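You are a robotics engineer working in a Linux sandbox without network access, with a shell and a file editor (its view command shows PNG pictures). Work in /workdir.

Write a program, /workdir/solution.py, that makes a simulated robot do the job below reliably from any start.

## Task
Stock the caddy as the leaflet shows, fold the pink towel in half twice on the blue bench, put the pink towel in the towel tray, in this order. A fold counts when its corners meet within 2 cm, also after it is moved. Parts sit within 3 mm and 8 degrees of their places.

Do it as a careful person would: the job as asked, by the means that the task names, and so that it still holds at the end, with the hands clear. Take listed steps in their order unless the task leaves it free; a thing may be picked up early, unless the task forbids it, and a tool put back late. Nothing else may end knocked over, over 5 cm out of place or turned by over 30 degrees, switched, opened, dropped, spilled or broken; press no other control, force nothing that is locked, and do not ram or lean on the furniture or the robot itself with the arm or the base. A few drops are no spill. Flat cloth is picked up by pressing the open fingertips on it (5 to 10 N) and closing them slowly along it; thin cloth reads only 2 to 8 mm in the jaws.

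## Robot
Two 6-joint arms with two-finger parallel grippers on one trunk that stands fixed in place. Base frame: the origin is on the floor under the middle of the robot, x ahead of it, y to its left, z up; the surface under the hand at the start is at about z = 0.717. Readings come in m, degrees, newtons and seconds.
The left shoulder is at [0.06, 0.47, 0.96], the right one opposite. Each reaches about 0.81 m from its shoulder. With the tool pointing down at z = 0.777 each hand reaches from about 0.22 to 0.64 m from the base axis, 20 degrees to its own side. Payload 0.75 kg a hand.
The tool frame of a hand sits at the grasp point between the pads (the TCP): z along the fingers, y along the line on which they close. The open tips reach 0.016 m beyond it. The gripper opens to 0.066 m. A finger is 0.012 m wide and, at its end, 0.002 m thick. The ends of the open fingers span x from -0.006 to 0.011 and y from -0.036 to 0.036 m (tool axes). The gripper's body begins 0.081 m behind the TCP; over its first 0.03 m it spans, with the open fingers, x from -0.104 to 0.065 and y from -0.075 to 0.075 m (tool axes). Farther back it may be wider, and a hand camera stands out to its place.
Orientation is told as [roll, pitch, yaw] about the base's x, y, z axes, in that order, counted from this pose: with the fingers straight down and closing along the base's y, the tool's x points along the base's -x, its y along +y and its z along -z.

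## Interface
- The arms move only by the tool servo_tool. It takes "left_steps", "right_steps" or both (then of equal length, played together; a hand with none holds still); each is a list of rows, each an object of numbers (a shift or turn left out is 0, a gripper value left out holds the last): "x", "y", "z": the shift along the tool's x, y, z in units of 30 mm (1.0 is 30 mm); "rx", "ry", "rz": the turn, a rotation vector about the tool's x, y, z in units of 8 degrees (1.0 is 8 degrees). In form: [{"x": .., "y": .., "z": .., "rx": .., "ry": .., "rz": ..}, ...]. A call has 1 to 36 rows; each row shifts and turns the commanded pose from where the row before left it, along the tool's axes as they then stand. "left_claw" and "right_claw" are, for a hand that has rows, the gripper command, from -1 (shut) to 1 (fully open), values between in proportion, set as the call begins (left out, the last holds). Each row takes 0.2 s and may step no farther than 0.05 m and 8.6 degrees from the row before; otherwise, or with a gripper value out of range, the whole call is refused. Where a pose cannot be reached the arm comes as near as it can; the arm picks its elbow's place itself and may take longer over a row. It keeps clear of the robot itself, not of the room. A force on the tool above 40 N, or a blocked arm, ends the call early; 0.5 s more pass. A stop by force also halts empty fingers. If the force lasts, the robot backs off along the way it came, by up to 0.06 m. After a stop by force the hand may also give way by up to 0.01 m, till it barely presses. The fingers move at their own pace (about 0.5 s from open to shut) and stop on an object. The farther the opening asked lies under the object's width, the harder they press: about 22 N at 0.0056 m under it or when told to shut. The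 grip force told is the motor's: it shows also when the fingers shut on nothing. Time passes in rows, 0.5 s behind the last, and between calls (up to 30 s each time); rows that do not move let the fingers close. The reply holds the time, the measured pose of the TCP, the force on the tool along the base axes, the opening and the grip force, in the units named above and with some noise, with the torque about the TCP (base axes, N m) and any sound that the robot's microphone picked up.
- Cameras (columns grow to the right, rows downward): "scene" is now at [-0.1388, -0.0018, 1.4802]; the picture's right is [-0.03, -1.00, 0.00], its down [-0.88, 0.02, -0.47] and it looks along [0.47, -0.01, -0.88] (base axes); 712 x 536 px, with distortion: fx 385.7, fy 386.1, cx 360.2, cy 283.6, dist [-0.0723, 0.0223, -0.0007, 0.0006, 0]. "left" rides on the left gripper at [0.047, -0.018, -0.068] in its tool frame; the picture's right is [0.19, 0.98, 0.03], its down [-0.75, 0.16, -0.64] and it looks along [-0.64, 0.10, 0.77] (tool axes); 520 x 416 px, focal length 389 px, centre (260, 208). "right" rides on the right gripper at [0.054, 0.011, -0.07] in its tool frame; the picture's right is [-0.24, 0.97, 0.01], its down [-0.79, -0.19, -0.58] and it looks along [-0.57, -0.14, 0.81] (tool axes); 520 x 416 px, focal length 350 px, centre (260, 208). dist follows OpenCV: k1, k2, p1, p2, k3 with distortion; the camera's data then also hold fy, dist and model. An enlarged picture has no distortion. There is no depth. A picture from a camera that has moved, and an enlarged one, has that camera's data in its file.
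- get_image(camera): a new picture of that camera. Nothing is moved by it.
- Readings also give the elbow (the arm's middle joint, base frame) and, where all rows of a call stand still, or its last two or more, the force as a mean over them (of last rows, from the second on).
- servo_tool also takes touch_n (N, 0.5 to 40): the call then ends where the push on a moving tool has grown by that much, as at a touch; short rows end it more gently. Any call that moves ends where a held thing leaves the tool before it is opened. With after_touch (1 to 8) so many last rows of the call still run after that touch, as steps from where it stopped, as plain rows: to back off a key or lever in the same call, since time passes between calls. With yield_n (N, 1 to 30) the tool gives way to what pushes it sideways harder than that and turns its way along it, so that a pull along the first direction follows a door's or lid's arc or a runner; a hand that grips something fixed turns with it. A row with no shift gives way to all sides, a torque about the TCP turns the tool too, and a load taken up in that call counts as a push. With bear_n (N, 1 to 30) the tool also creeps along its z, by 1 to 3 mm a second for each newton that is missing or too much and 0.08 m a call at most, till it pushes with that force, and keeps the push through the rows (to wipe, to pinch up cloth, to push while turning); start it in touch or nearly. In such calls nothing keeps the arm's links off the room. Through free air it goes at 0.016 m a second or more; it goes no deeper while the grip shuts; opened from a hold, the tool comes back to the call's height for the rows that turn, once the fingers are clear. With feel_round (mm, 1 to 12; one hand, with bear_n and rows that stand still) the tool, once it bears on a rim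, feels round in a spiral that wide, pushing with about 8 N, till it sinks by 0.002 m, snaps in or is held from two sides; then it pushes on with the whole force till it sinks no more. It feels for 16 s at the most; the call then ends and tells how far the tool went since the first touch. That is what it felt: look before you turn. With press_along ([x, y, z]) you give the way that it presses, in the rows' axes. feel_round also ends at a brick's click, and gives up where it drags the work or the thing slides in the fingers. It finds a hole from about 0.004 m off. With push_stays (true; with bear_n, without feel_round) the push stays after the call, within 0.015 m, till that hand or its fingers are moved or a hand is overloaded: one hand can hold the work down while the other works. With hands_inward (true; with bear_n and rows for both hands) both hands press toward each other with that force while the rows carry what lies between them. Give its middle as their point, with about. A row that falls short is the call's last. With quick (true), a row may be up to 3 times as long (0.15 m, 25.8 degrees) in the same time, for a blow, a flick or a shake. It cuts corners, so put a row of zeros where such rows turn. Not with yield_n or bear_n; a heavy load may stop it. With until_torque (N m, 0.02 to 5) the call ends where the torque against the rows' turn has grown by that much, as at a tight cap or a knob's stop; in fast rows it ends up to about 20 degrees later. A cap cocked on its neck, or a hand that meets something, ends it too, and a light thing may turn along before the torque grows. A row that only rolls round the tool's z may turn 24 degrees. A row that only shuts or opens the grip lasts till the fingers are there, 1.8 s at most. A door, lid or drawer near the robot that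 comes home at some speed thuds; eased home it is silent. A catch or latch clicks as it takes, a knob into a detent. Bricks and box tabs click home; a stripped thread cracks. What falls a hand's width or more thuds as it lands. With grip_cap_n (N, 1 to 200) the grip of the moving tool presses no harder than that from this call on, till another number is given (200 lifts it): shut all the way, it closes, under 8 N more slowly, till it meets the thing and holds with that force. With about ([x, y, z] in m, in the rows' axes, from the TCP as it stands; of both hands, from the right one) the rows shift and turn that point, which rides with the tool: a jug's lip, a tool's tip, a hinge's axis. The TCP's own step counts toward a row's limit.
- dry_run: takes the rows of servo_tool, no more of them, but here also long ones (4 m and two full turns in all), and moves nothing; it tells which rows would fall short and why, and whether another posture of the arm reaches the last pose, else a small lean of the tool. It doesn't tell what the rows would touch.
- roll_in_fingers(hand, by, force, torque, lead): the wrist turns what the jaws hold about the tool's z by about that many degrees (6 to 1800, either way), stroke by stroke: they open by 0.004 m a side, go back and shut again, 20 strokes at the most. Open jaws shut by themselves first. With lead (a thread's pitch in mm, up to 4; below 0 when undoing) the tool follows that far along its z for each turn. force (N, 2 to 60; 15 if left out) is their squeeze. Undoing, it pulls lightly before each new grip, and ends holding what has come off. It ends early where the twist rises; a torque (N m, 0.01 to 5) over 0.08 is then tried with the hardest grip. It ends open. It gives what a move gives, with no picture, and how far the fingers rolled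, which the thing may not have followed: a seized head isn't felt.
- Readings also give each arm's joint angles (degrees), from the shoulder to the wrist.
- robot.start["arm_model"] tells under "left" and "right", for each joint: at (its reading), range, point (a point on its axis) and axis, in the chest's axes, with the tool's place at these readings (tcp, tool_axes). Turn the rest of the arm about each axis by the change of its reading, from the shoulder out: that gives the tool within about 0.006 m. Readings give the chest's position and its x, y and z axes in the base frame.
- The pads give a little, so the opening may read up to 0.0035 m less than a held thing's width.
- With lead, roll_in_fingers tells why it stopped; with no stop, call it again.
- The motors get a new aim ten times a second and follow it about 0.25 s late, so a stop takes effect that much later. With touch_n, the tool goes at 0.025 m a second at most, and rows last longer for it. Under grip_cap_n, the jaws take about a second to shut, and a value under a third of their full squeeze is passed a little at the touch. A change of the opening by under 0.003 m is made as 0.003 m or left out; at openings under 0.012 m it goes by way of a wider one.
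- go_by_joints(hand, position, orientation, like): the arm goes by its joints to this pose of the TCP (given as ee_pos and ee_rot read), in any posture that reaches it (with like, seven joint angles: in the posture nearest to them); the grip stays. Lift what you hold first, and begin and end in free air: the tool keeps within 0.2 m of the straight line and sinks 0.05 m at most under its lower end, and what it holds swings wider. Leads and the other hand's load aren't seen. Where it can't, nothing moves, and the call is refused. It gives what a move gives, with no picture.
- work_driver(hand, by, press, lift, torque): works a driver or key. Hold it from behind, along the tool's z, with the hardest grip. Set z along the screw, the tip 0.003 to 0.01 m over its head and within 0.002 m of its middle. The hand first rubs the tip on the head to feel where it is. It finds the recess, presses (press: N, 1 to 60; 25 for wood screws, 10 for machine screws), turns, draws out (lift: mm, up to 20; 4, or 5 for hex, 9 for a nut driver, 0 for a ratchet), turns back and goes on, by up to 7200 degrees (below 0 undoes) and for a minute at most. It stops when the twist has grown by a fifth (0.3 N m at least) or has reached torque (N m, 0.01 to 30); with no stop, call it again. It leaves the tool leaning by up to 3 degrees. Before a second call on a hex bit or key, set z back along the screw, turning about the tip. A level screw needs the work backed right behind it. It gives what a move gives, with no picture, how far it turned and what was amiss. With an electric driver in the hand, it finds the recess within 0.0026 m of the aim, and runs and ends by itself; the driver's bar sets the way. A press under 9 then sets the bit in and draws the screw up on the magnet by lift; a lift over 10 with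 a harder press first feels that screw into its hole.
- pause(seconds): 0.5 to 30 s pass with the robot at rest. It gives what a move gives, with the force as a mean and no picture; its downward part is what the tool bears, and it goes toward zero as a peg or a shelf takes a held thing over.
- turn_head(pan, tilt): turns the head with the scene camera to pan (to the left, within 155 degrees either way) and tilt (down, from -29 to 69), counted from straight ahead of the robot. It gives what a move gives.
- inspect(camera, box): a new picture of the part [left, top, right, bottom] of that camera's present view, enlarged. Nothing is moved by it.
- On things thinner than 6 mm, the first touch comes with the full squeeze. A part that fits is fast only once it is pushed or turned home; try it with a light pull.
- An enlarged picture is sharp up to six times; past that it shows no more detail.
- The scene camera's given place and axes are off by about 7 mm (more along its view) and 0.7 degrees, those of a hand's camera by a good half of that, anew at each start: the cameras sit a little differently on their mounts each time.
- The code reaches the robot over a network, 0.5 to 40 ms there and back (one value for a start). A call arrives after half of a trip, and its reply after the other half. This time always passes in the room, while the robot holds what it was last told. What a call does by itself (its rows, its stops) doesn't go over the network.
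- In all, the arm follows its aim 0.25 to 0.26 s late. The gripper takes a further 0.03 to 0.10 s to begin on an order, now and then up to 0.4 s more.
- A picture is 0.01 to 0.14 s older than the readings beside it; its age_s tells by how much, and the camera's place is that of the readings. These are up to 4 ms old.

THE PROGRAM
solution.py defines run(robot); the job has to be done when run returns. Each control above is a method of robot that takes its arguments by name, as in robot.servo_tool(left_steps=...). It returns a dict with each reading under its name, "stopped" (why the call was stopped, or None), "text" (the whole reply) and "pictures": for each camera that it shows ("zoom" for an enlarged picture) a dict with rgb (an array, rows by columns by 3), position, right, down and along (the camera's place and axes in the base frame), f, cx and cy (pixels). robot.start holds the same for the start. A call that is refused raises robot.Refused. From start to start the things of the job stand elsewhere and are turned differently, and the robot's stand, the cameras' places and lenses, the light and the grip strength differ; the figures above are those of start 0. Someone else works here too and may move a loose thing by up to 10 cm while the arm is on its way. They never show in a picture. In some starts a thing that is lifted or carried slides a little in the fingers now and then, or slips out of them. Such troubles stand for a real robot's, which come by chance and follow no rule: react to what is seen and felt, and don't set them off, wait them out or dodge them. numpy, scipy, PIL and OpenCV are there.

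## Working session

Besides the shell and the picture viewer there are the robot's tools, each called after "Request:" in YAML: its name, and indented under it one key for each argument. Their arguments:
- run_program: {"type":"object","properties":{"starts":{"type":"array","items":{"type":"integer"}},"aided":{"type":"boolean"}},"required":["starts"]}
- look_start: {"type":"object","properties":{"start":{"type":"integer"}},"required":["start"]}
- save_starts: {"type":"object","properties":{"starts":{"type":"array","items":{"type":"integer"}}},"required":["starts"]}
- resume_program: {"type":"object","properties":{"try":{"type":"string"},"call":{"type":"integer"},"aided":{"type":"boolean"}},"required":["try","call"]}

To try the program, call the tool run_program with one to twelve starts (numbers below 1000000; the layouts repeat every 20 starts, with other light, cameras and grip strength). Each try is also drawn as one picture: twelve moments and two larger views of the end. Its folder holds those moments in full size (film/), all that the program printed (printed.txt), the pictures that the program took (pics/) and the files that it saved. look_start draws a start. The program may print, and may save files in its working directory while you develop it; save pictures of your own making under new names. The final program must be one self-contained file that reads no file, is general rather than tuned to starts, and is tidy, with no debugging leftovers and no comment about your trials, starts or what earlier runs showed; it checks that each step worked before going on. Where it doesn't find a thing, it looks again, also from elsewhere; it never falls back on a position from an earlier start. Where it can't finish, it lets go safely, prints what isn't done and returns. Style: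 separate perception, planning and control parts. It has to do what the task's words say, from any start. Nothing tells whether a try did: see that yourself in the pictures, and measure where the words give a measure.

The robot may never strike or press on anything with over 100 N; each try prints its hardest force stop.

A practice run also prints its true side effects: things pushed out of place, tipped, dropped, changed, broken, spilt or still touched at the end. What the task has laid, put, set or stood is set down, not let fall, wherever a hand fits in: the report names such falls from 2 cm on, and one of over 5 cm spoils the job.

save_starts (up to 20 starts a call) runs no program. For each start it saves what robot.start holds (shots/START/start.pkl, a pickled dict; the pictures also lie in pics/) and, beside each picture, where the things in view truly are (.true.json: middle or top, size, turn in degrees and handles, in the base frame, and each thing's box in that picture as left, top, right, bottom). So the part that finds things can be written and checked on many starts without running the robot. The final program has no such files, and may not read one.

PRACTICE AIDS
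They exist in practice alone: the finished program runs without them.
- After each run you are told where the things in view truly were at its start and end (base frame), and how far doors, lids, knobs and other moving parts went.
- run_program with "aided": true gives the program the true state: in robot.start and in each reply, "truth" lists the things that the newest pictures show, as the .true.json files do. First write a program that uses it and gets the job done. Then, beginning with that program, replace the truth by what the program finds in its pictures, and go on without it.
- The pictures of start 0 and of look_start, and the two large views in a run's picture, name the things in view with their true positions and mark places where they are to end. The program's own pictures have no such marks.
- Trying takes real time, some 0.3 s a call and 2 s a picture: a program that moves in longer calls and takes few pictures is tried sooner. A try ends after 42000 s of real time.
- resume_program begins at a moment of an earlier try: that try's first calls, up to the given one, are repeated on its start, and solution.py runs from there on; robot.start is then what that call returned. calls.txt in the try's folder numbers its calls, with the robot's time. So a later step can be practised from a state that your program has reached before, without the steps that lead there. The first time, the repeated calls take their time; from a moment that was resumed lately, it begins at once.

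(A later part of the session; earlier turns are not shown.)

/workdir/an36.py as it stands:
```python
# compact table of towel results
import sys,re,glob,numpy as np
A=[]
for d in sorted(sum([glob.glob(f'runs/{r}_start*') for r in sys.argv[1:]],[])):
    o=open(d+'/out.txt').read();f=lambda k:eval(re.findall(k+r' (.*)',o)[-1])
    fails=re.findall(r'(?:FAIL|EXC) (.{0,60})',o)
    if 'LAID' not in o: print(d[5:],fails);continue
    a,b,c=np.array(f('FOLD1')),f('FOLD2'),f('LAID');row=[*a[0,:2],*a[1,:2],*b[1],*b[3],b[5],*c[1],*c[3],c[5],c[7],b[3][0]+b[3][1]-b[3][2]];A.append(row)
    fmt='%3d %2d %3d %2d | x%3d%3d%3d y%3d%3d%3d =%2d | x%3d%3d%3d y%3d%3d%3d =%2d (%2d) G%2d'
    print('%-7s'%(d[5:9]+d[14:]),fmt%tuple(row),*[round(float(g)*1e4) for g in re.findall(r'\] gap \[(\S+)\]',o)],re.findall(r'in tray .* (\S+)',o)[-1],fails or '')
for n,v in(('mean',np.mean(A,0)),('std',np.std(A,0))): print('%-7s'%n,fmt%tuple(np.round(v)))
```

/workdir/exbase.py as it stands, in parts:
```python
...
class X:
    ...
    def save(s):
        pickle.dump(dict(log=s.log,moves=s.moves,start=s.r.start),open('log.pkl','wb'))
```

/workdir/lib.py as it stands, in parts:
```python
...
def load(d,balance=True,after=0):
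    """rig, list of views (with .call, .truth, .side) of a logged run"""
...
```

Request:
run_program:
  starts: [1005,1012,1024,1029,1030,1033,1034,1035,1039,1021,1026,1027]
  aided: true

```text
start 1005: the program ran to its end; ended at 251 s after 145 calls; force stops 0; side effects: none; picture: runs/068_start1005/film.png
truly, at the start (base frame, m): mouthwash beaker middle [0.453, 0.24, 0.76], turned -85.0 degrees; polish tub middle [0.418, 0.412, 0.745], turned -119.0 degrees; brushing timer middle [0.437, 0.32, 0.759], turned 80.0 degrees; microbrush tube middle [0.391, 0.357, 0.756], turned -25.0 degrees; mixing pot middle [0.288, 0.381, 0.742], turned -98.0 degrees; mixing pot middle [0.297, 0.254, 0.742], turned -36.0 degrees; varnish bottle middle [0.339, 0.348, 0.754], turned -135.0 degrees; varnish bottle middle [0.38, 0.234, 0.754], turned -85.0 degrees; floss dispenser middle [0.309, 0.32, 0.747], turned 110.0 degrees; pink towel middle [0.499, -0.012, 0.717], its own corners [[0.331, 0.134, 0.717], [0.353, -0.168, 0.718], [0.656, -0.152, 0.717], [0.635, 0.15, 0.717]], 100% lying open; blue bench top [0.623, -0.007, 0.714], turned -85.0 degrees; towel tray top [0.6, -0.324, 0.718], turned -119.0 degrees; hygiene set-up board middle [0.452, 0.316, 0.719], turned -85.0 degrees; hygiene caddy middle [0.566, 0.325, 0.735], turned -85.0 degrees
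truly, at the end (base frame, m): mouthwash beaker middle [0.453, 0.24, 0.76], turned -85.0 degrees; brushing timer middle [0.437, 0.32, 0.759], turned 80.0 degrees; microbrush tube middle [0.391, 0.357, 0.756], turned -25.0 degrees; mixing pot middle [0.288, 0.381, 0.742], turned -98.0 degrees; mixing pot middle [0.297, 0.254, 0.742], turned -36.0 degrees; varnish bottle middle [0.339, 0.348, 0.754], turned -135.0 degrees; varnish bottle middle [0.38, 0.234, 0.754], turned -85.0 degrees; floss dispenser middle [0.309, 0.32, 0.747], turned 110.0 degrees; pink towel middle [0.6, -0.331, 0.731], its own corners [[0.58, -0.233, 0.727], [0.584, -0.244, 0.733], [0.586, -0.238, 0.738], [0.572, -0.236, 0.721]], 26% lying open; blue bench top [0.623, -0.007, 0.714], turned -85.0 degrees; towel tray top [0.6, -0.324, 0.718], turned -119.0 degrees; towel tray middle [0.6, -0.324, 0.724], turned -119.0 degrees; hygiene set-up board middle [0.452, 0.316, 0.719], turned -85.0 degrees; hygiene caddy middle [0.566, 0.325, 0.735], turned -85.0 degrees

start 1012: the program ran to its end; ended at 258 s after 145 calls; force stops 0; side effects: none; picture: runs/068_start1012/film.png
truly, at the start (base frame, m): mouthwash beaker middle [0.45, 0.199, 0.756], turned -89.0 degrees; polish tub middle [0.441, 0.383, 0.74], turned 134.0 degrees; brushing timer middle [0.407, 0.274, 0.755], turned 62.0 degrees; microbrush tube middle [0.35, 0.375, 0.752], turned -81.0 degrees; mixing pot middle [0.297, 0.303, 0.737], turned 12.0 degrees; mixing pot middle [0.335, 0.212, 0.737], turned -79.0 degrees; varnish bottle middle [0.349, 0.298, 0.75], turned -125.0 degrees; varnish bottle middle [0.383, 0.198, 0.75], turned -89.0 degrees; floss dispenser middle [0.459, 0.295, 0.742],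 turned -85.0 degrees; pink towel middle [0.482, -0.05, 0.713], its own corners [[0.323, 0.104, 0.713], [0.329, -0.198, 0.714], [0.632, -0.199, 0.713], [0.627, 0.104, 0.713]], 100% lying open; blue bench top [0.607, -0.052, 0.71], turned -89.0 degrees; towel tray top [0.501, -0.331, 0.714], turned -90.0 degrees; hygiene set-up board middle [0.453, 0.279, 0.714], turned -89.0 degrees; hygiene caddy middle [0.559, 0.282, 0.731], turned -89.0 degrees
truly, at the end (base frame, m): mouthwash beaker middle [0.45, 0.199, 0.756], turned -89.0 degrees; polish tub middle [0.441, 0.383, 0.74], turned 134.0 degrees; brushing timer middle [0.407, 0.274, 0.755], turned 62.0 degrees; microbrush tube middle [0.35, 0.375, 0.752], turned -81.0 degrees; mixing pot middle [0.297, 0.303, 0.737], turned 12.0 degrees; mixing pot middle [0.335, 0.212, 0.737], turned -79.0 degrees; varnish bottle middle [0.349, 0.298, 0.75], turned -125.0 degrees; varnish bottle middle [0.383, 0.198, 0.75], turned -89.0 degrees; floss dispenser middle [0.459, 0.295, 0.742], turned -85.0 degrees; pink towel middle [0.504, -0.33, 0.727], its own corners [[0.583, -0.264, 0.723], [0.578, -0.27, 0.729], [0.581, -0.272, 0.734], [0.577, -0.267, 0.717]], 26% lying open; blue bench top [0.607, -0.052, 0.71], turned -89.0 degrees; towel tray top [0.501, -0.331, 0.714], turned -90.0 degrees; towel tray middle [0.501, -0.331, 0.721], turned -90.0 degrees; hygiene set-up board middle [0.453, 0.279, 0.714], turned -89.0 degrees; hygiene caddy middle [0.559, 0.282, 0.731], turned -89.0 degrees

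start 1024: the program ran to its end; ended at 258 s after 151 calls; force stops 0; side effects: none; picture: runs/068_start1024/film.png
truly, at the start (base frame, m): mouthwash beaker middle [0.44, 0.184, 0.765], turned -96.0 degrees; polish tub middle [0.46, 0.372, 0.75], turned 46.0 degrees; brushing timer middle [0.395, 0.36, 0.764], turned 150.0 degrees; microbrush tube middle [0.34, 0.351, 0.761], turned 172.0 degrees; mixing pot middle [0.355, 0.394, 0.747], turned -106.0 degrees; mixing pot middle [0.326, 0.201, 0.747], turned -118.0 degrees; varnish bottle middle [0.388, 0.286, 0.759], turned -133.0 degrees; varnish bottle middle [0.374, 0.191, 0.759], turned -96.0 degrees; floss dispenser middle [0.452, 0.304, 0.752], turned 127.0 degrees; pink towel middle [0.442, -0.06, 0.724], its own corners [[0.303, 0.113, 0.724], [0.272, -0.188, 0.725], [0.573, -0.225, 0.724], [0.605, 0.075, 0.724]], 100% lying open; blue bench top [0.566, -0.077, 0.721], turned -96.0 degrees; towel tray top [0.444, -0.396, 0.725], turned -92.0 degrees; hygiene set-up board middle [0.454, 0.271, 0.725], turned -96.0 degrees; hygiene caddy middle [0.559, 0.261, 0.741], turned -96.0 degrees; towel tray middle [0.444, -0.396, 0.731], turned -92.0 degrees; caddy leaflet middle [0.74, -0.134, 0.849], turned -103.0 degrees
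truly, at the end (base frame, m): mouthwash beaker middle [0.44, 0.184, 0.765], turned -96.0 degrees; polish tub middle [0.46, 0.372, 0.75], turned 46.0 degrees; brushing timer middle [0.395, 0.36, 0.764], turned 150.0 degrees; microbrush tube middle [0.34, 0.351, 0.761], turned 172.0 degrees; mixing pot middle [0.355, 0.394, 0.747], turned -106.0 degrees; mixing pot middle [0.326, 0.201, 0.747], turned -118.0 degrees; varnish bottle middle [0.388, 0.286, 0.759], turned -133.0 degrees; varnish bottle middle [0.374, 0.191, 0.759], turned -96.0 degrees; floss dispenser middle [0.452, 0.304, 0.752], turned 127.0 degrees; pink towel middle [0.448, -0.398, 0.739], its own corners [[0.525, -0.336, 0.734], [0.525, -0.328, 0.74], [0.529, -0.345, 0.748], [0.522, -0.337, 0.728]], 28% lying open; blue bench top [0.566, -0.077, 0.721], turned -96.0 degrees; towel tray top [0.444, -0.396, 0.725], turned -92.0 degrees; towel tray middle [0.444, -0.396, 0.731], turned -92.0 degrees; hygiene set-up board middle [0.454, 0.271, 0.725], turned -96.0 degrees

start 1029: the program ran to its end; ended at 282 s after 165 calls; force stops 0; side effects: none; picture: runs/068_start1029/film.png
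truly, at the start (base frame, m): mouthwash beaker middle [0.441, 0.334, 0.757], turned -88.0 degrees; polish tub middle [0.425, 0.525, 0.743], turned 96.0 degrees; brushing timer middle [0.366, 0.446, 0.756], turned 172.0 degrees; microbrush tube middle [0.452, 0.445, 0.753], turned 159.0 degrees; mixing pot middle [0.277, 0.51, 0.74], turned -166.0 degrees; mixing pot middle [0.316, 0.305, 0.74], turned -60.0 degrees; varnish bottle middle [0.355, 0.507, 0.751], turned 94.0 degrees; varnish bottle middle [0.366, 0.331, 0.751], turned -88.0 degrees; floss dispenser middle [0.283, 0.402, 0.745], turned 162.0 degrees; pink towel middle [0.477, 0.089, 0.718], its own corners [[0.315, 0.241, 0.718], [0.325, -0.061, 0.719], [0.629, -0.058, 0.718], [0.619, 0.245, 0.718]], 100% lying open; blue bench top [0.601, 0.089, 0.715], turned -88.0 degrees; towel tray top [0.489, -0.211, 0.719], turned -110.0 degrees; hygiene set-up board middle [0.443, 0.418, 0.719], turned -88.0 degrees; hygiene caddy middle [0.561, 0.422, 0.734], turned -88.0 degrees; towel tray middle [0.489, -0.211, 0.726], turned -110.0 degrees
truly, at the end (base frame, m): mouthwash beaker middle [0.441, 0.334, 0.757], turned -88.0 degrees; polish tub middle [0.425, 0.525, 0.743], turned 96.0 degrees; brushing timer middle [0.366, 0.446, 0.756], turned 172.0 degrees; microbrush tube middle [0.452, 0.445, 0.753], turned 159.0 degrees; mixing pot middle [0.277, 0.51, 0.74], turned -166.0 degrees; mixing pot middle [0.316, 0.305, 0.74], turned -60.0 degrees; varnish bottle middle [0.355, 0.507, 0.751], turned 94.0 degrees; varnish bottle middle [0.366, 0.331, 0.751], turned -88.0 degrees; floss dispenser middle [0.283, 0.402, 0.745], turned 162.0 degrees; pink towel middle [0.491, -0.211, 0.733], its own corners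 [[0.568, -0.164, 0.727], [0.566, -0.146, 0.73], [0.573, -0.164, 0.739], [0.566, -0.156, 0.722]], 26% lying open; blue bench top [0.601, 0.089, 0.715], turned -88.0 degrees; towel tray top [0.489, -0.214, 0.719], turned -92.0 degrees; towel tray middle [0.489, -0.214, 0.726], turned -92.0 degrees; hygiene set-up board middle [0.443, 0.418, 0.719], turned -88.0 degrees; hygiene caddy middle [0.561, 0.422, 0.734], turned -88.0 degrees

start 1030: the program ran to its end; ended at 255 s after 145 calls; force stops 0; side effects: none; picture: runs/068_start1030/film.png
truly, at the start (base frame, m): mouthwash beaker middle [0.431, 0.282, 0.764], turned -89.0 degrees; polish tub middle [0.447, 0.37, 0.75], turned 130.0 degrees; brushing timer middle [0.362, 0.453, 0.763], turned 148.0 degrees; microbrush tube middle [0.357, 0.41, 0.76], turned -146.0 degrees; mixing pot middle [0.256, 0.431, 0.747], turned 135.0 degrees; mixing pot middle [0.288, 0.29, 0.747], turned 65.0 degrees; varnish bottle middle [0.321, 0.364, 0.758], turned 122.0 degrees; varnish bottle middle [0.281, 0.329, 0.758], turned -166.0 degrees; floss dispenser middle [0.391, 0.444, 0.751], turned -107.0 degrees; pink towel middle [0.462, 0.03, 0.724], its own corners [[0.304, 0.185, 0.724], [0.308, -0.117, 0.726], [0.612, -0.119, 0.724], [0.608, 0.183, 0.724]], 100% lying open; blue bench top [0.587, 0.028, 0.721], turned -89.0 degrees; towel tray top [0.587, -0.275, 0.725], turned -85.0 degrees; hygiene set-up board middle [0.435, 0.36, 0.725], turned -89.0 degrees; hygiene caddy middle [0.548, 0.362, 0.741], turned -89.0 degrees
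truly, at the end (base frame, m): mouthwash beaker middle [0.431, 0.282, 0.764], turned -89.0 degrees; polish tub middle [0.447, 0.37, 0.75], turned 130.0 degrees; brushing timer middle [0.362, 0.453, 0.763], turned 148.0 degrees; microbrush tube middle [0.357, 0.41, 0.76], turned -146.0 degrees; mixing pot middle [0.256, 0.431, 0.747], turned 135.0 degrees; mixing pot middle [0.288, 0.29, 0.747], turned 65.0 degrees; varnish bottle middle [0.321, 0.364, 0.758], turned 122.0 degrees; varnish bottle middle [0.281, 0.329, 0.758], turned -166.0 degrees; floss dispenser middle [0.391, 0.444, 0.751], turned -107.0 degrees; pink towel middle [0.584, -0.276, 0.738], its own corners [[0.644, -0.193, 0.734], [0.644, -0.207, 0.74], [0.65, -0.224, 0.745], [0.64, -0.191, 0.728]], 26% lying open; blue bench top [0.587, 0.028, 0.721], turned -89.0 degrees; towel tray top [0.587, -0.275, 0.725], turned -85.0 degrees; towel tray middle [0.587, -0.275, 0.731], turned -85.0 degrees; hygiene set-up board middle [0.435, 0.36, 0.725], turned -89.0 degrees; hygiene caddy middle [0.548, 0.362, 0.741], turned -89.0 degrees

start 1033: the program ran to its end; ended at 264 s after 149 calls; force stops 0; side effects: none; picture: runs/068_start1033/film.png
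truly, at the start (base frame, m): mouthwash beaker middle [0.448, 0.167, 0.77], turned -85.0 degrees; polish tub middle [0.419, 0.34, 0.754], turned 130.0 degrees; brushing timer middle [0.338, 0.342, 0.769], turned -54.0 degrees; microbrush tube middle [0.355, 0.301, 0.766], turned -30.0 degrees; mixing pot middle [0.294, 0.335, 0.751], turned -23.0 degrees; mixing pot middle [0.306, 0.175, 0.751], turned -157.0 degrees; varnish bottle middle [0.356, 0.257, 0.764], turned -39.0 degrees; varnish bottle middle [0.425, 0.247, 0.764], turned -85.0 degrees; floss dispenser middle [0.317, 0.215, 0.756], turned 147.0 degrees; pink towel middle [0.496, -0.073, 0.726], its own corners [[0.327, 0.07, 0.726], [0.352, -0.231, 0.728], [0.655, -0.212, 0.726], [0.63, 0.09, 0.726]], 100% lying open; blue bench top [0.62, -0.067, 0.723], turned -85.0 degrees; towel tray top [0.487, -0.42, 0.727], turned -86.0 degrees; hygiene set-up board middle [0.445, 0.253, 0.728], turned -85.0 degrees; hygiene caddy middle [0.553, 0.263, 0.745], turned -85.0 degrees; caddy leaflet middle [0.755, -0.114, 0.859], turned -87.0 degrees
truly, at the end (base frame, m): mouthwash beaker middle [0.448, 0.167, 0.77], turned -85.0 degrees; polish tub middle [0.419, 0.34, 0.754], turned 130.0 degrees; brushing timer middle [0.338, 0.342, 0.769], turned -54.0 degrees; microbrush tube middle [0.355, 0.301, 0.766], turned -30.0 degrees; mixing pot middle [0.294, 0.335, 0.751], turned -23.0 degrees; mixing pot middle [0.306, 0.175, 0.751], turned -157.0 degrees; varnish bottle middle [0.356, 0.257, 0.764], turned -39.0 degrees; varnish bottle middle [0.425, 0.247, 0.764], turned -85.0 degrees; floss dispenser middle [0.317, 0.215, 0.756], turned 147.0 degrees; pink towel middle [0.491, -0.424, 0.741], its own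 corners [[0.569, -0.368, 0.736], [0.574, -0.374, 0.741], [0.576, -0.372, 0.746], [0.564, -0.36, 0.73]], 25% lying open; blue bench top [0.62, -0.067, 0.723], turned -85.0 degrees; towel tray top [0.487, -0.42, 0.727], turned -86.0 degrees; towel tray middle [0.487, -0.42, 0.734], turned -86.0 degrees; hygiene set-up board middle [0.445, 0.253, 0.728], turned -85.0 degrees

start 1034: the program ran to its end; ended at 255 s after 144 calls; force stops 0; side effects: none; picture: runs/068_start1034/film.png
truly, at the start (base frame, m): mouthwash beaker middle [0.45, 0.255, 0.766], turned -83.0 degrees; polish tub middle [0.443, 0.421, 0.75], turned -3.0 degrees; brushing timer middle [0.421, 0.363, 0.765], turned 175.0 degrees; microbrush tube middle [0.369, 0.429, 0.762], turned 104.0 degrees; mixing pot middle [0.335, 0.224, 0.747], turned 64.0 degrees; varnish bottle middle [0.344, 0.329, 0.76], turned 165.0 degrees; varnish bottle middle [0.377, 0.246, 0.76], turned -83.0 degrees; floss dispenser middle [0.288, 0.287, 0.752], turned 54.0 degrees; pink towel middle [0.505, 0.011, 0.722], its own corners [[0.332, 0.15, 0.722], [0.366, -0.151, 0.723], [0.668, -0.124, 0.722], [0.635, 0.177, 0.722]], 100% lying open; blue bench top [0.629, 0.02, 0.719], turned -83.0 degrees; towel tray top [0.567, -0.314, 0.723], turned -80.0 degrees; hygiene set-up board middle [0.446, 0.336, 0.723], turned -83.0 degrees; hygiene caddy middle [0.561, 0.349, 0.74], turned -83.0 degrees; towel tray middle [0.567, -0.314, 0.728], turned -80.0 degrees
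truly, at the end (base frame, m): mouthwash beaker middle [0.45, 0.255, 0.766], turned -83.0 degrees; polish tub middle [0.443, 0.421, 0.75], turned -3.0 degrees; brushing timer middle [0.421, 0.363, 0.765], turned 175.0 degrees; microbrush tube middle [0.369, 0.429, 0.762], turned 104.0 degrees; mixing pot middle [0.335, 0.224, 0.747], turned 64.0 degrees; varnish bottle middle [0.344, 0.329, 0.76], turned 165.0 degrees; varnish bottle middle [0.377, 0.246, 0.76], turned -83.0 degrees; floss dispenser middle [0.288, 0.287, 0.752], turned 54.0 degrees; pink towel middle [0.558, -0.31, 0.735], its own corners [[0.616, -0.232, 0.731], [0.613, -0.226, 0.736], [0.618, -0.237, 0.743], [0.612, -0.23, 0.726]], 26% lying open; blue bench top [0.629, 0.02, 0.719], turned -83.0 degrees; towel tray top [0.567, -0.314, 0.723], turned -80.0 degrees; towel tray middle [0.567, -0.314, 0.728], turned -80.0 degrees; hygiene set-up board middle [0.446, 0.336, 0.723], turned -83.0 degrees; hygiene caddy middle [0.561, 0.349, 0.74], turned -83.0 degrees

start 1035: the program ran to its end; ended at 255 s after 146 calls; force stops 0; side effects: none; picture: runs/068_start1035/film.png
truly, at the start (base frame, m): mouthwash beaker middle [0.478, 0.239, 0.766], turned -93.0 degrees; polish tub middle [0.447, 0.402, 0.752], turned 108.0 degrees; brushing timer middle [0.502, 0.309, 0.765], turned -172.0 degrees; microbrush tube middle [0.514, 0.362, 0.762], turned -27.0 degrees; mixing pot middle [0.367, 0.376, 0.749], turned 179.0 degrees; mixing pot middle [0.341, 0.258, 0.749], turned -159.0 degrees; varnish bottle middle [0.407, 0.331, 0.76], turned -87.0 degrees; varnish bottle middle [0.343, 0.442, 0.76], turned -34.0 degrees; floss dispenser middle [0.341, 0.346, 0.753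], turned -48.0 degrees; pink towel middle [0.491, -0.01, 0.726], its own corners [[0.344, 0.156, 0.726], [0.326, -0.145, 0.727], [0.629, -0.17, 0.726], [0.647, 0.132, 0.726]], 100% lying open; blue bench top [0.615, -0.021, 0.723], turned -93.0 degrees; towel tray top [0.498, -0.347, 0.727], turned -84.0 degrees; hygiene set-up board middle [0.487, 0.321, 0.727], turned -93.0 degrees; hygiene caddy middle [0.593, 0.315, 0.743], turned -93.0 degrees; towel tray middle [0.498, -0.347, 0.734], turned -84.0 degrees
truly, at the end (base frame, m): mouthwash beaker middle [0.478, 0.239, 0.766], turned -93.0 degrees; polish tub middle [0.447, 0.402, 0.752], turned 108.0 degrees; brushing timer middle [0.502, 0.309, 0.765], turned -172.0 degrees; microbrush tube middle [0.514, 0.362, 0.762], turned -27.0 degrees; mixing pot middle [0.367, 0.376, 0.749], turned 179.0 degrees; mixing pot middle [0.341, 0.258, 0.749], turned -159.0 degrees; varnish bottle middle [0.407, 0.331, 0.76], turned -87.0 degrees; varnish bottle middle [0.343, 0.442, 0.76], turned -34.0 degrees; floss dispenser middle [0.341, 0.346, 0.753], turned -48.0 degrees; pink towel middle [0.494, -0.35, 0.74], its own corners [[0.557, -0.275, 0.736], [0.551, -0.271, 0.742], [0.553, -0.28, 0.748], [0.554, -0.274, 0.73]], 26% lying open; blue bench top [0.615, -0.021, 0.723], turned -93.0 degrees; towel tray top [0.498, -0.347, 0.727], turned -84.0 degrees; towel tray middle [0.498, -0.347, 0.734], turned -84.0 degrees; hygiene set-up board middle [0.487, 0.321, 0.727], turned -93.0 degrees; hygiene caddy middle [0.593, 0.315, 0.743], turned -93.0 degrees

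start 1039: the program ran to its end; ended at 282 s after 162 calls; force stops 0; side effects: none; picture: runs/068_start1039/film.png
truly, at the start (base frame, m): mouthwash beaker middle [0.44, 0.272, 0.769], turned -86.0 degrees; polish tub middle [0.357, 0.426, 0.755], turned -86.0 degrees; brushing timer middle [0.423, 0.332, 0.768], turned -26.0 degrees; microbrush tube middle [0.427, 0.421, 0.766], turned -171.0 degrees; mixing pot middle [0.295, 0.433, 0.753], turned -43.0 degrees; mixing pot middle [0.28, 0.392, 0.753], turned 55.0 degrees; varnish bottle middle [0.369, 0.384, 0.764], turned -30.0 degrees; varnish bottle middle [0.368, 0.267, 0.764], turned -86.0 degrees; floss dispenser middle [0.295, 0.326, 0.757], turned 138.0 degrees; pink towel middle [0.483, 0.021, 0.732], its own corners [[0.317, 0.167, 0.731], [0.347, -0.134, 0.737], [0.638, -0.121, 0.731], [0.62, 0.181, 0.731]], 100% lying open; blue bench top [0.607, 0.025, 0.728], turned -86.0 degrees; towel tray top [0.454, -0.232, 0.732], turned -107.0 degrees; hygiene set-up board middle [0.439, 0.349, 0.732], turned -86.0 degrees; hygiene caddy middle [0.553, 0.357, 0.747], turned -86.0 degrees; towel tray middle [0.454, -0.232, 0.738], turned -107.0 degrees
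truly, at the end (base frame, m): mouthwash beaker middle [0.44, 0.272, 0.769], turned -86.0 degrees; polish tub middle [0.357, 0.426, 0.755], turned -86.0 degrees; brushing timer middle [0.423, 0.332, 0.768], turned -26.0 degrees; microbrush tube middle [0.427, 0.421, 0.766], turned -171.0 degrees; mixing pot middle [0.295, 0.433, 0.753], turned -43.0 degrees; mixing pot middle [0.28, 0.392, 0.753], turned 55.0 degrees; varnish bottle middle [0.369, 0.384, 0.764], turned -30.0 degrees; varnish bottle middle [0.368, 0.267, 0.764], turned -86.0 degrees; floss dispenser middle [0.295, 0.326, 0.757], turned 138.0 degrees; pink towel middle [0.465, -0.269, 0.746], its own corners [[0.54, -0.209, 0.74], [0.54, -0.211, 0.746], [0.545, -0.208, 0.751], [0.537, -0.207, 0.735]], 26% lying open; blue bench top [0.607, 0.025, 0.728], turned -86.0 degrees; towel tray top [0.457, -0.264, 0.732], turned -89.0 degrees; towel tray middle [0.457, -0.264, 0.738], turned -89.0 degrees; hygiene set-up board middle [0.439, 0.349, 0.732], turned -86.0 degrees; hygiene caddy middle [0.553, 0.357, 0.747], turned -86.0 degrees

start 1021: the program ran to its end; ended at 262 s after 149 calls; force stops 0; side effects: none; picture: runs/068_start1021/film.png
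truly, at the start (base frame, m): mouthwash beaker middle [0.411, 0.231, 0.757], turned -82.0 degrees; polish tub middle [0.383, 0.372, 0.742], turned -34.0 degrees; brushing timer middle [0.416, 0.326, 0.756], turned 135.0 degrees; microbrush tube middle [0.313, 0.392, 0.753], turned -116.0 degrees; mixing pot middle [0.254, 0.403, 0.739], turned 116.0 degrees; mixing pot middle [0.288, 0.23, 0.739], turned -44.0 degrees; varnish bottle middle [0.352, 0.331, 0.751], turned -75.0 degrees; varnish bottle middle [0.301, 0.285, 0.751], turned -130.0 degrees; floss dispenser middle [0.236, 0.308, 0.744], turned 65.0 degrees; pink towel middle [0.471, -0.013, 0.716], its own corners [[0.296, 0.123, 0.717], [0.335, -0.177, 0.718], [0.637, -0.143, 0.717], [0.598, 0.157, 0.717]], 100% lying open; blue bench top [0.595, -0.001, 0.714], turned -82.0 degrees; towel tray top [0.499, -0.363, 0.718], turned -90.0 degrees; hygiene set-up board middle [0.405, 0.311, 0.717], turned -82.0 degrees; hygiene caddy middle [0.522, 0.328, 0.733], turned -82.0 degrees; towel tray middle [0.499, -0.363, 0.724], turned -90.0 degrees
truly, at the end (base frame, m): mouthwash beaker middle [0.411, 0.231, 0.757], turned -82.0 degrees; polish tub middle [0.383, 0.372, 0.742], turned -34.0 degrees; brushing timer middle [0.416, 0.326, 0.756], turned 135.0 degrees; microbrush tube middle [0.313, 0.392, 0.753], turned -116.0 degrees; mixing pot middle [0.254, 0.403, 0.739], turned 116.0 degrees; mixing pot middle [0.288, 0.23, 0.739], turned -44.0 degrees; varnish bottle middle [0.352, 0.331, 0.751], turned -75.0 degrees; varnish bottle middle [0.301, 0.285, 0.751], turned -130.0 degrees; floss dispenser middle [0.236, 0.308, 0.744], turned 65.0 degrees; pink towel middle [0.506, -0.361, 0.73], its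 own corners [[0.583, -0.299, 0.727], [0.582, -0.298, 0.732], [0.584, -0.31, 0.738], [0.58, -0.299, 0.721]], 26% lying open; blue bench top [0.595, -0.001, 0.714], turned -82.0 degrees; towel tray top [0.499, -0.363, 0.718], turned -90.0 degrees; towel tray middle [0.499, -0.363, 0.724], turned -90.0 degrees; hygiene set-up board middle [0.405, 0.311, 0.717], turned -82.0 degrees; hygiene caddy middle [0.522, 0.328, 0.733], turned -82.0 degrees

start 1026: the program ran to its end; ended at 270 s after 148 calls; force stops 0; side effects: none; picture: runs/068_start1026/film.png
truly, at the start (base frame, m): mouthwash beaker middle [0.455, 0.164, 0.762], turned -81.0 degrees; polish tub middle [0.43, 0.322, 0.747], turned 38.0 degrees; brushing timer middle [0.468, 0.26, 0.761], turned -66.0 degrees; microbrush tube middle [0.325, 0.316, 0.758], turned -142.0 degrees; mixing pot middle [0.271, 0.274, 0.744], turned 16.0 degrees; mixing pot middle [0.348, 0.254, 0.744], turned 83.0 degrees; varnish bottle middle [0.29, 0.2, 0.756], turned 160.0 degrees; varnish bottle middle [0.385, 0.153, 0.756], turned -81.0 degrees; floss dispenser middle [0.287, 0.234, 0.749], turned 3.0 degrees; pink towel middle [0.517, -0.073, 0.721], its own corners [[0.34, 0.06, 0.721], [0.383, -0.239, 0.722], [0.684, -0.202, 0.721], [0.642, 0.097, 0.721]], 100% lying open; blue bench top [0.641, -0.06, 0.718], turned -81.0 degrees; towel tray top [0.501, -0.406, 0.722], turned -85.0 degrees; hygiene set-up board middle [0.447, 0.25, 0.722], turned -81.0 degrees; hygiene caddy middle [0.558, 0.267, 0.738], turned -81.0 degrees; towel tray middle [0.501, -0.406, 0.728], turned -85.0 degrees
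truly, at the end (base frame, m): mouthwash beaker middle [0.455, 0.164, 0.762], turned -81.0 degrees; polish tub middle [0.43, 0.322, 0.747], turned 38.0 degrees; brushing timer middle [0.468, 0.26, 0.761], turned -66.0 degrees; microbrush tube middle [0.325, 0.316, 0.758], turned -142.0 degrees; mixing pot middle [0.271, 0.274, 0.744], turned 16.0 degrees; mixing pot middle [0.348, 0.254, 0.744], turned 83.0 degrees; varnish bottle middle [0.29, 0.2, 0.756], turned 160.0 degrees; varnish bottle middle [0.385, 0.153, 0.756], turned -81.0 degrees; floss dispenser middle [0.287, 0.234, 0.749], turned 3.0 degrees; pink towel middle [0.501, -0.403, 0.734], its own corners [[0.567, -0.331, 0.73], [0.557, -0.329, 0.737], [0.565, -0.335, 0.742], [0.563, -0.328, 0.725]], 24% lying open; blue bench top [0.641, -0.06, 0.718], turned -81.0 degrees; towel tray top [0.501, -0.406, 0.722], turned -85.0 degrees; towel tray middle [0.501, -0.406, 0.728], turned -85.0 degrees; hygiene set-up board middle [0.447, 0.25, 0.722], turned -81.0 degrees

start 1027: the program ran to its end; ended at 268 s after 153 calls; force stops 0; side effects: none; picture: runs/068_start1027/film.png
truly, at the start (base frame, m): mouthwash beaker middle [0.442, 0.254, 0.77], turned -86.0 degrees; polish tub middle [0.337, 0.395, 0.754], turned -143.0 degrees; brushing timer middle [0.446, 0.329, 0.768], turned 151.0 degrees; microbrush tube middle [0.442, 0.458, 0.765], turned 55.0 degrees; mixing pot middle [0.274, 0.42, 0.751], turned 132.0 degrees; mixing pot middle [0.291, 0.243, 0.751], turned 178.0 degrees; varnish bottle middle [0.342, 0.342, 0.763], turned -178.0 degrees; varnish bottle middle [0.372, 0.249, 0.763], turned -86.0 degrees; floss dispenser middle [0.409, 0.392, 0.756],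 turned -143.0 degrees; pink towel middle [0.484, 0.011, 0.727], its own corners [[0.319, 0.158, 0.727], [0.337, -0.144, 0.728], [0.64, -0.132, 0.727], [0.622, 0.17, 0.727]], 100% lying open; blue bench top [0.608, 0.014, 0.724], turned -86.0 degrees; towel tray top [0.557, -0.295, 0.728], turned -66.0 degrees; hygiene set-up board middle [0.442, 0.339, 0.728], turned -86.0 degrees; hygiene caddy middle [0.552, 0.346, 0.745], turned -86.0 degrees; towel tray middle [0.557, -0.295, 0.734], turned -66.0 degrees
truly, at the end (base frame, m): mouthwash beaker middle [0.442, 0.254, 0.77], turned -86.0 degrees; polish tub middle [0.337, 0.395, 0.754], turned -143.0 degrees; brushing timer middle [0.446, 0.329, 0.768], turned 151.0 degrees; microbrush tube middle [0.442, 0.458, 0.765], turned 55.0 degrees; mixing pot middle [0.274, 0.42, 0.751], turned 132.0 degrees; mixing pot middle [0.291, 0.243, 0.751], turned 178.0 degrees; varnish bottle middle [0.342, 0.342, 0.763], turned -178.0 degrees; varnish bottle middle [0.372, 0.249, 0.763], turned -86.0 degrees; floss dispenser middle [0.409, 0.392, 0.756], turned -143.0 degrees; pink towel middle [0.554, -0.284, 0.741], its own corners [[0.602, -0.193, 0.737], [0.599, -0.2, 0.743], [0.598, -0.21, 0.749], [0.595, -0.189, 0.731]], 27% lying open; blue bench top [0.608, 0.014, 0.724], turned -86.0 degrees; towel tray top [0.557, -0.295, 0.728], turned -66.0 degrees; towel tray middle [0.557, -0.295, 0.734], turned -66.0 degrees; hygiene set-up board middle [0.442, 0.339, 0.728], turned -86.0 degrees; hygiene caddy middle [0.552, 0.346, 0.745], turned -86.0 degrees
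```

```bash
cd /workdir; python3 an36.py 068; grep -c "left the tool" runs/068*/out.txt | grep -v ":0"; cat > an50.py <<'EOF'
import pickle,numpy as np
D=pickle.load(open('tmp/D.pkl','rb'))
r=lambda v:' '.join('%4d'%round(x) for x in np.ravel(v))
print('name gap margin | hang ob xy | hang it, ot rel tip xyz | tipe-ob xy | pre it ot rel tipe xyz| post it ot rel tipe xy | ob moved')
for d in D:
    print('%-9s %4.1f %3d|'%(d['name'],d['gap'],d['margin']),r(d['hang'][3,:2]),'|',r(d['hang'][1:3]-d['tiph']),'|',r((d['tipe']-d['hang'][3])[:2]),'|',r((d['pre'][1:3]-d['tipe'])),'|',r((d['post'][1:3]-d['tipe'])[:,:2]),'|',r((d['post'][3]-d['hang'][3])[:2]))
EOF
python3 an47.py 068; python3 an50.py
```

```text
068_1005   2 -2  -4 22 | x  5 -4  2 y -2 -6 -7 =10 | x  7 -1  5 y -6-14-13 =14 (22) G-1 65 97 -40 
068_1012   0  6  -2 18 | x  2 -4  0 y  6 -4 -8 =14 | x  6  1  4 y  3 -3 -5 = 8 (18) G10 65 96 -27 
068_1021  -1  4   0 19 | x  0 -2 -2 y  4  6 -5 =11 | x  3  2  4 y  0  1-11 =12 (21) G15 126 84 -21 
068_1024  -4  6  -4 15 | x  1 -1  3 y  4 15 -1 =16 | x  3  3  7 y  1  9 -8 =17 (23) G20 66 86 -20 
068_1026   5 -1  -5 16 | x  5 -5  0 y  0  3 -9 =13 | x  4 -6  1 y -3 -1 -7 =10 (18) G12 62 91 -34 
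068_1027  -4 -2  -5 19 | x  2 -8-10 y -3 -7-25 =27 | x  5 -1 -6 y -6-12-20 =21 (28) G15 63 90 -22 
068_1029  -1  4   2 17 | x -1 -7 -6 y  3 17  4 =18 | x  3 -2  8 y -8 10 -7 =19 (21) G16 70 81 -29 
068_1030  -1 -1  -7 19 | x  5 -3 -5 y -1 -9-23 =25 | x  4  4 10 y -2-16-33 =34 (38) G13 67 89 -25 
068_1033  -7  5  -2 18 | x -2  1  0 y  3 -3 -4 = 7 | x  4  9 11 y -8-15-13 =17 (23) G 4 73 116 -21 
068_1034  -1  1   0 19 | x  1 -3 -1 y  0  8 -5 =13 | x  4  2  5 y -3  4 -8 =12 (19) G13 70 92 -35 
068_1035  -3  3  -1 19 | x  1 -7 -5 y  3  6 -7 =13 | x  3 -3 -2 y -1  3 -6 = 9 (19) G16 67 90 -31 
068_1039  -3  3  -6 14 | x  1 -1  2 y  2  1  0 = 3 | x  3  3  8 y -2 -4 -1 = 8 (18) G 3 62 109 -17 
mean     -2  2  -3 18 | x  2 -4 -2 y  2  2 -8 =14 | x  4  1  5 y -3 -3-11 =15 (22) G11
std       3  3   3  2 | x  2  3  4 y  3  8  8 = 7 | x  1  4  5 y  3  9  8 = 7 ( 5) G 6
runs/068_start1024/out.txt:1
runs/068_start1026/out.txt:2
runs/068_start1029/out.txt:1
runs/068_start1030/out.txt:2
runs/068_start1033/out.txt:1
runs/068_start1034/out.txt:2
runs/068_start1035/out.txt:1
12
name gap margin | hang ob xy | hang it, ot rel tip xyz | tipe-ob xy | pre it ot rel tipe xyz| post it ot rel tipe xy | ob moved
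068_1005   6.4  69|   75  134 |   62   15   19   61  -25    8 |  -71  -44 |   63   19   16   60  -34    3 |   66   38   72   37 |   -1    0
068_1012   6.5  69|   77  137 |   62   14   24   57  -35   11 |  -66  -46 |   61   14   24   58  -33   10 |   62   42   66   38 |    0    0
068_1021  12.6  72|   85  139 |   57  -17   32   53  -34   22 |  -70  -36 |   58    5   38   54  -33   25 |   68   43   67   32 |    0    1
068_1024   6.6  67|   78  140 |   60   18   38   56  -30   20 |  -67  -45 |   59   25   38   60  -32   15 |   66   59   71   43 |    0   -1
068_1026   6.2  70|   69  139 |   63   13   35   51  -43   10 |  -69  -49 |   61   18   34   57  -35   -1 |   64   53   69   41 |    0    1
068_1027   6.2  68|   80  151 |   39   31   27   50   13   17 |  -67  -45 |   50   28   19   50   16   12 |   59   39   58   21 |    0    1
068_1029   7.0  74|   81  136 |   64  -15   23   52  -32   13 |  -72  -42 |   58  -27   34   52  -39    0 |   65   58   66   45 |    0   -1
068_1030   6.7  69|   66  127 |   64    9   27   53  -19   -6 |  -67  -45 |   60   20   14   54  -22    3 |   65   36   62   22 |    0    0
068_1033   7.3  71|   62  133 |   65   13   33   60  -23   21 |  -68  -51 |   64   23   33   58  -26   24 |   69   50   68   49 |    0    2
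068_1034   7.0  71|   73  137 |   67    3   29   53  -37   10 |  -70  -47 |   62   18   37   53  -40    9 |   67   55   68   42 |    0    0
068_1035   6.7  68|   69  140 |   61   12   35   57  -27   17 |  -69  -50 |   59   21   38   59  -27   16 |   62   58   64   45 |    0    1
068_1039   6.2  71|   57  132 |   63   22   38   68  -18   22 |  -68  -53 |   62   27   35   63  -17   30 |   67   54   70   53 |    0    0
```

```bash
cd /workdir && cat > m2.py <<'EOF'
from PIL import Image,ImageDraw
import glob,sys,numpy as np
def crop(im,s):
    a=np.asarray(im).astype(int);m=(a[...,0]>a[...,1]+25)&(a[...,2]>a[...,1]+3)&(a[...,0]>a[...,2]-10)
    from scipy import ndimage as N
    l,n=N.label(m);k=np.bincount(l[l>0]).argmax();y,x=np.nonzero(l==k);cx,cy=(x.min()+x.max())//2,(y.min()+y.max())//2
    return im.crop((cx-s,cy-s,cx+s,cy+s)).resize((260,260),Image.LANCZOS)
S=sys.argv[1:]
W=Image.new('RGB',(260*len(S),260*3))
for c,s in enumerate(S):
    f=sorted(glob.glob(f'runs/{s[:4]}start{s[4:]}/pics/*.png'))
    i=max(k for k,x in enumerate(f) if 'left' in x)
    for r,x in enumerate(f[i:i+3]): W.paste(crop(Image.open(x).convert('RGB'),190 if r==0 else 115),(260*c,260*r))
    ImageDraw.Draw(W).text((260*c+3,3),s,fill=(255,255,0))
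W.save('/tmp/m.png')
EOF
python3 m2.py 068_1005 068_1012 068_1027 068_1030 068_1024 068_1035
```

```text
(no output)
```

View /tmp/m.png

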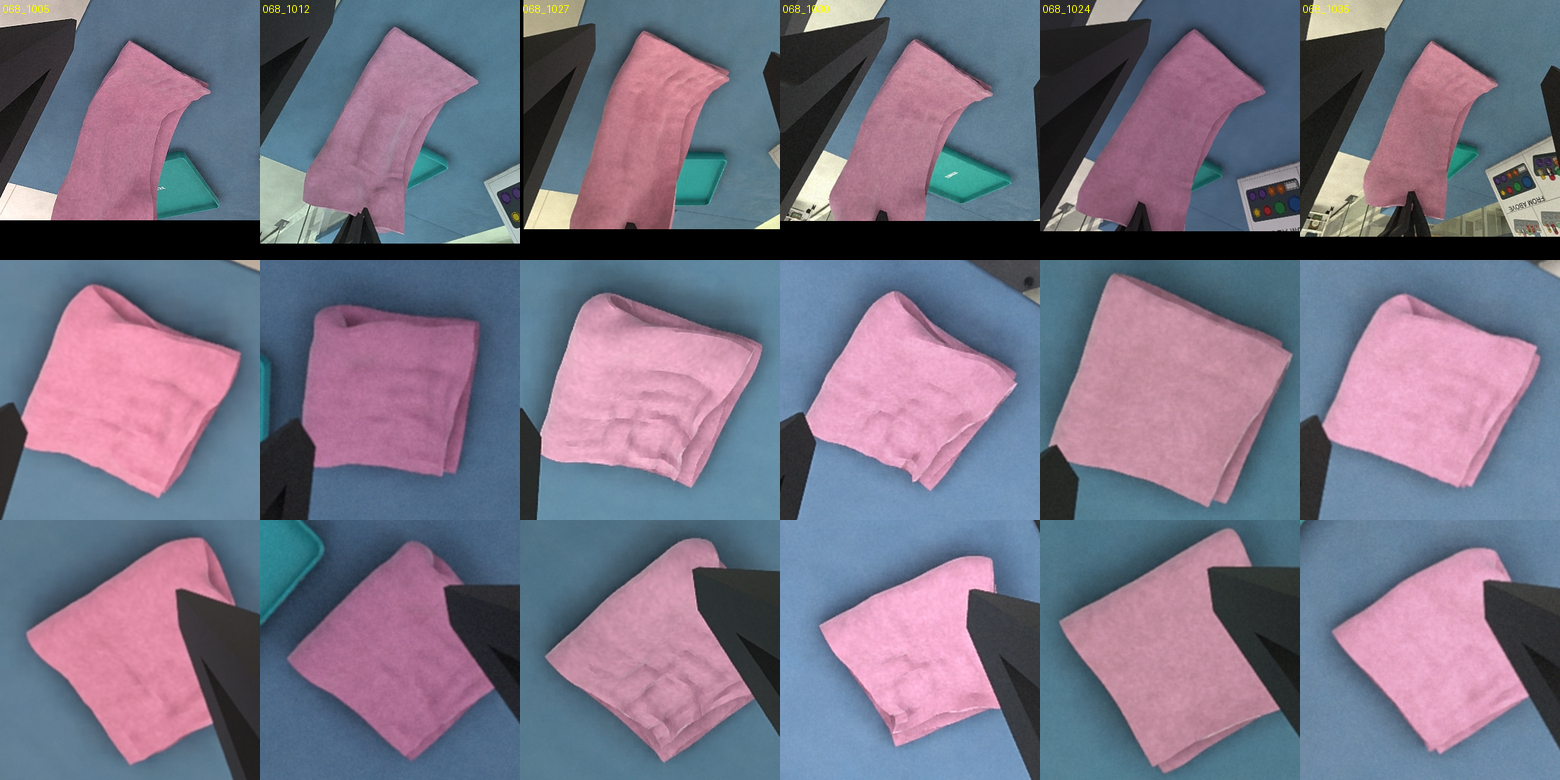

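```bash
cd /workdir && wc -l ex*.py var.py mkf2.py mkres*.py | tr '\n' ' '; echo; grep -il "scoop\|under" ex*.py var.py; cat exf2.py | cut -c1-200; cat mkf2.py var.py | cut -c1-200; ls runs | awk -F_ '{print $1}' | uniq -c | tr '\n' ' ' | tr -s ' '; ls *.md notes* 2>/dev/null
```

```text
   16 ex1.py     5 ex10.py    13 ex11.py     7 ex12.py     7 ex13.py    13 ex14.py     3 ex15.py    26 ex16.py     8 ex17.py     6 ex18.py    21 ex19.py     4 ex2.py    13 ex3.py    28 ex4.py    35 ex5.py    42 ex6.py    29 ex7.py    25 ex8.py    28 ex9.py    32 exbase.py    18 exc.py    16 exf1.py    27 exf2.py     1 var.py    12 mkf2.py    27 mkres.py    27 mkres3.py   489 total 
def gap4(X=None):
    c=tc();d=c[[0,1,2]]-c[3]
    if X is not None: d=d@np.array([X,np.cross(UP,X),UP]).T
    return mm(d),'xy',mm(max(np.linalg.norm((a-b)[:2]) for a in c for b in c)),'3d',mm(max(np.linalg.norm(a-b) for a in c for b in c))
def outline(R,q,bench,h):
    v=[look_at(R,q,.3,y,-25,0,bench+.1) for y in (0,70)]
    ch=Chart(v,bench+h);pt=ch.patch(pinkness);cl=Cloth(*ch.box(pt),ch.grid[pt]);note('outline',mm(cl.half*2),mm(cl.middle));return cl
def lay(rig,t,yaw,s,bench):
    R=rig.right;Y=heading(yaw+np.pi/2);t=np.array([t[0],t[1],bench])
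    for a,h in ((-.08,.18),(-.07,.145),(-.03,.105),(.01,.06),(.04,.028)): both(rig,{R:[tip_pose(t+s*a*Y+UP*h,yaw)]},.06,1)
    rig.left.look()
    R.grip(.05,4);R.move(shifted(R.where(),UP*.1),speed=.06,opening=.066);rig.left.look()
    note('LAID',gap4(heading(yaw)),true('pink towel')[0]['lies_open'],true('pink towel')[0]['top_z']-bench)
def rolled(T,a): return T@pose(TIP,turn([a,0,0]))@pose(-TIP)
def fold2(rig,bench,X,Y,width=.05,inset=.02,force=9,hs=.028,along=.072):
    L,R=rig.left,rig.right;yaw=bearing(X)
    c=tc();p=c[[1,2]].mean(0)-along*X+inset*Y;p[2]=bench+.005;T=tip_pose(p,yaw)
    look_at(L,p+UP*.03+.04*Y,.4,-60,15,0,bench+.14)
    R.move(shifted(T,UP*.09));pinch(rig,{R:T},{R:width},force)
    both(rig,{R:[shifted(T,.04*Y+UP*.1),shifted(T,.0*Y+UP*.18)]},.08,3)
    d=tc();q=d[[0,3]].mean(0)-along*X-(inset+width/2-.003)*Y;q[2]=bench
    def at(back,h,r=0): return {R:[rolled(tip_pose(q-back*Y+UP*h,yaw),-r)]}
    for w in ((.11,.125),(.055,.075),(0,hs)): both(rig,at(*w),.06,1)
    for k in (1,2): both(rig,at(-.0145*k,hs,.04*k),.04,0,opening=.008+.029*k)
    note('open',gap4(X))
    both(rig,at(-.06,hs+.008,.2),.04,0);both(rig,at(-.08,.1,.2),.07,3);L.look();note('FOLD2',gap4(X),true('pink towel')[0]['top_z']-bench)
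    return q-.03*Y
# state for resuming fold 2 just after its pinch
import sys,re;from lib import *
d='runs/'+sys.argv[1];rig,V,caddy,L=load(d);out=open(d+'/out.txt').read();K=L['keep'];o=out[:out.rindex('FOLD2')+5]
n=lambda key:int(re.findall(r'\[(\d+) \d+s\] '+key,o)[-1])
g=n('gap');views=[v for v in V if n('FOLD1')<v.call<=n('survey')];cloth=Chart(views,K['bench']+.006).outline(pinkness)
S=dict(bench=K['bench'],off=K['off'].tolist(),yaw=float(cloth.yaw),calls=[(a,k) for a,k,r in L['calls'][g:n('FOLD2')]])
for s in('left','right'):
    a=getattr(rig,s);rp=[x for x in replay(L,s) if x[0]<=g][-1]
    S[s]=(K[s].tolist(),np.asarray(a.balance).tolist(),a.body.chain.forward(rp[3]).tolist())
e=at_height(cloth.edge(cloth.middle+.003*cloth.ahead,-cloth.left),K['bench'])+cloth.left*(.025+1e-3*int(re.findall(r'\] edge (\S+)',o)[-1]))
S['point']=e.tolist();S['margin']=float((cloth.edge(e,cloth.ahead)-e)@cloth.ahead);S['middle']=cloth.middle.tolist()
open('res2.py','w').write('S='+repr(S)+'\n'+open('cache.py').read().split('return rig,c[')[1].split('\n',1)[1]);print('resume at',g)
SECOND_FOLD_WAY=((.10,.135,0,20),(.05,.087,0,35),(.012,.048,0,25),(.002,.034),(0,.028));SNAPS=(3,4,5,7,10)
 1 003 3 004 1 005 1 006 4 007 4 008 2 009 2 010 3 011 8 012 6 013 3 014 3 015 3 016 3 017 3 018 3 019 3 020 4 021 4 022 5 023 1 024 1 025 1 026 1 027 6 028 1 029 1 030 1 031 6 032 1 033 1 034 8 035 2 036 7 037 1 038 1 039 1 040 1 041 8 042 10 043 3 044 5 045 1 046 1 047 1 048 1 049 1 050 1 051 1 052 10 053 10 054 12 055 12 056 10 057 1 058 1 059 1 060 1 061 1 062 1 063 1 064 12 065 10 066 12 067 12 068 NOTES.md
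```

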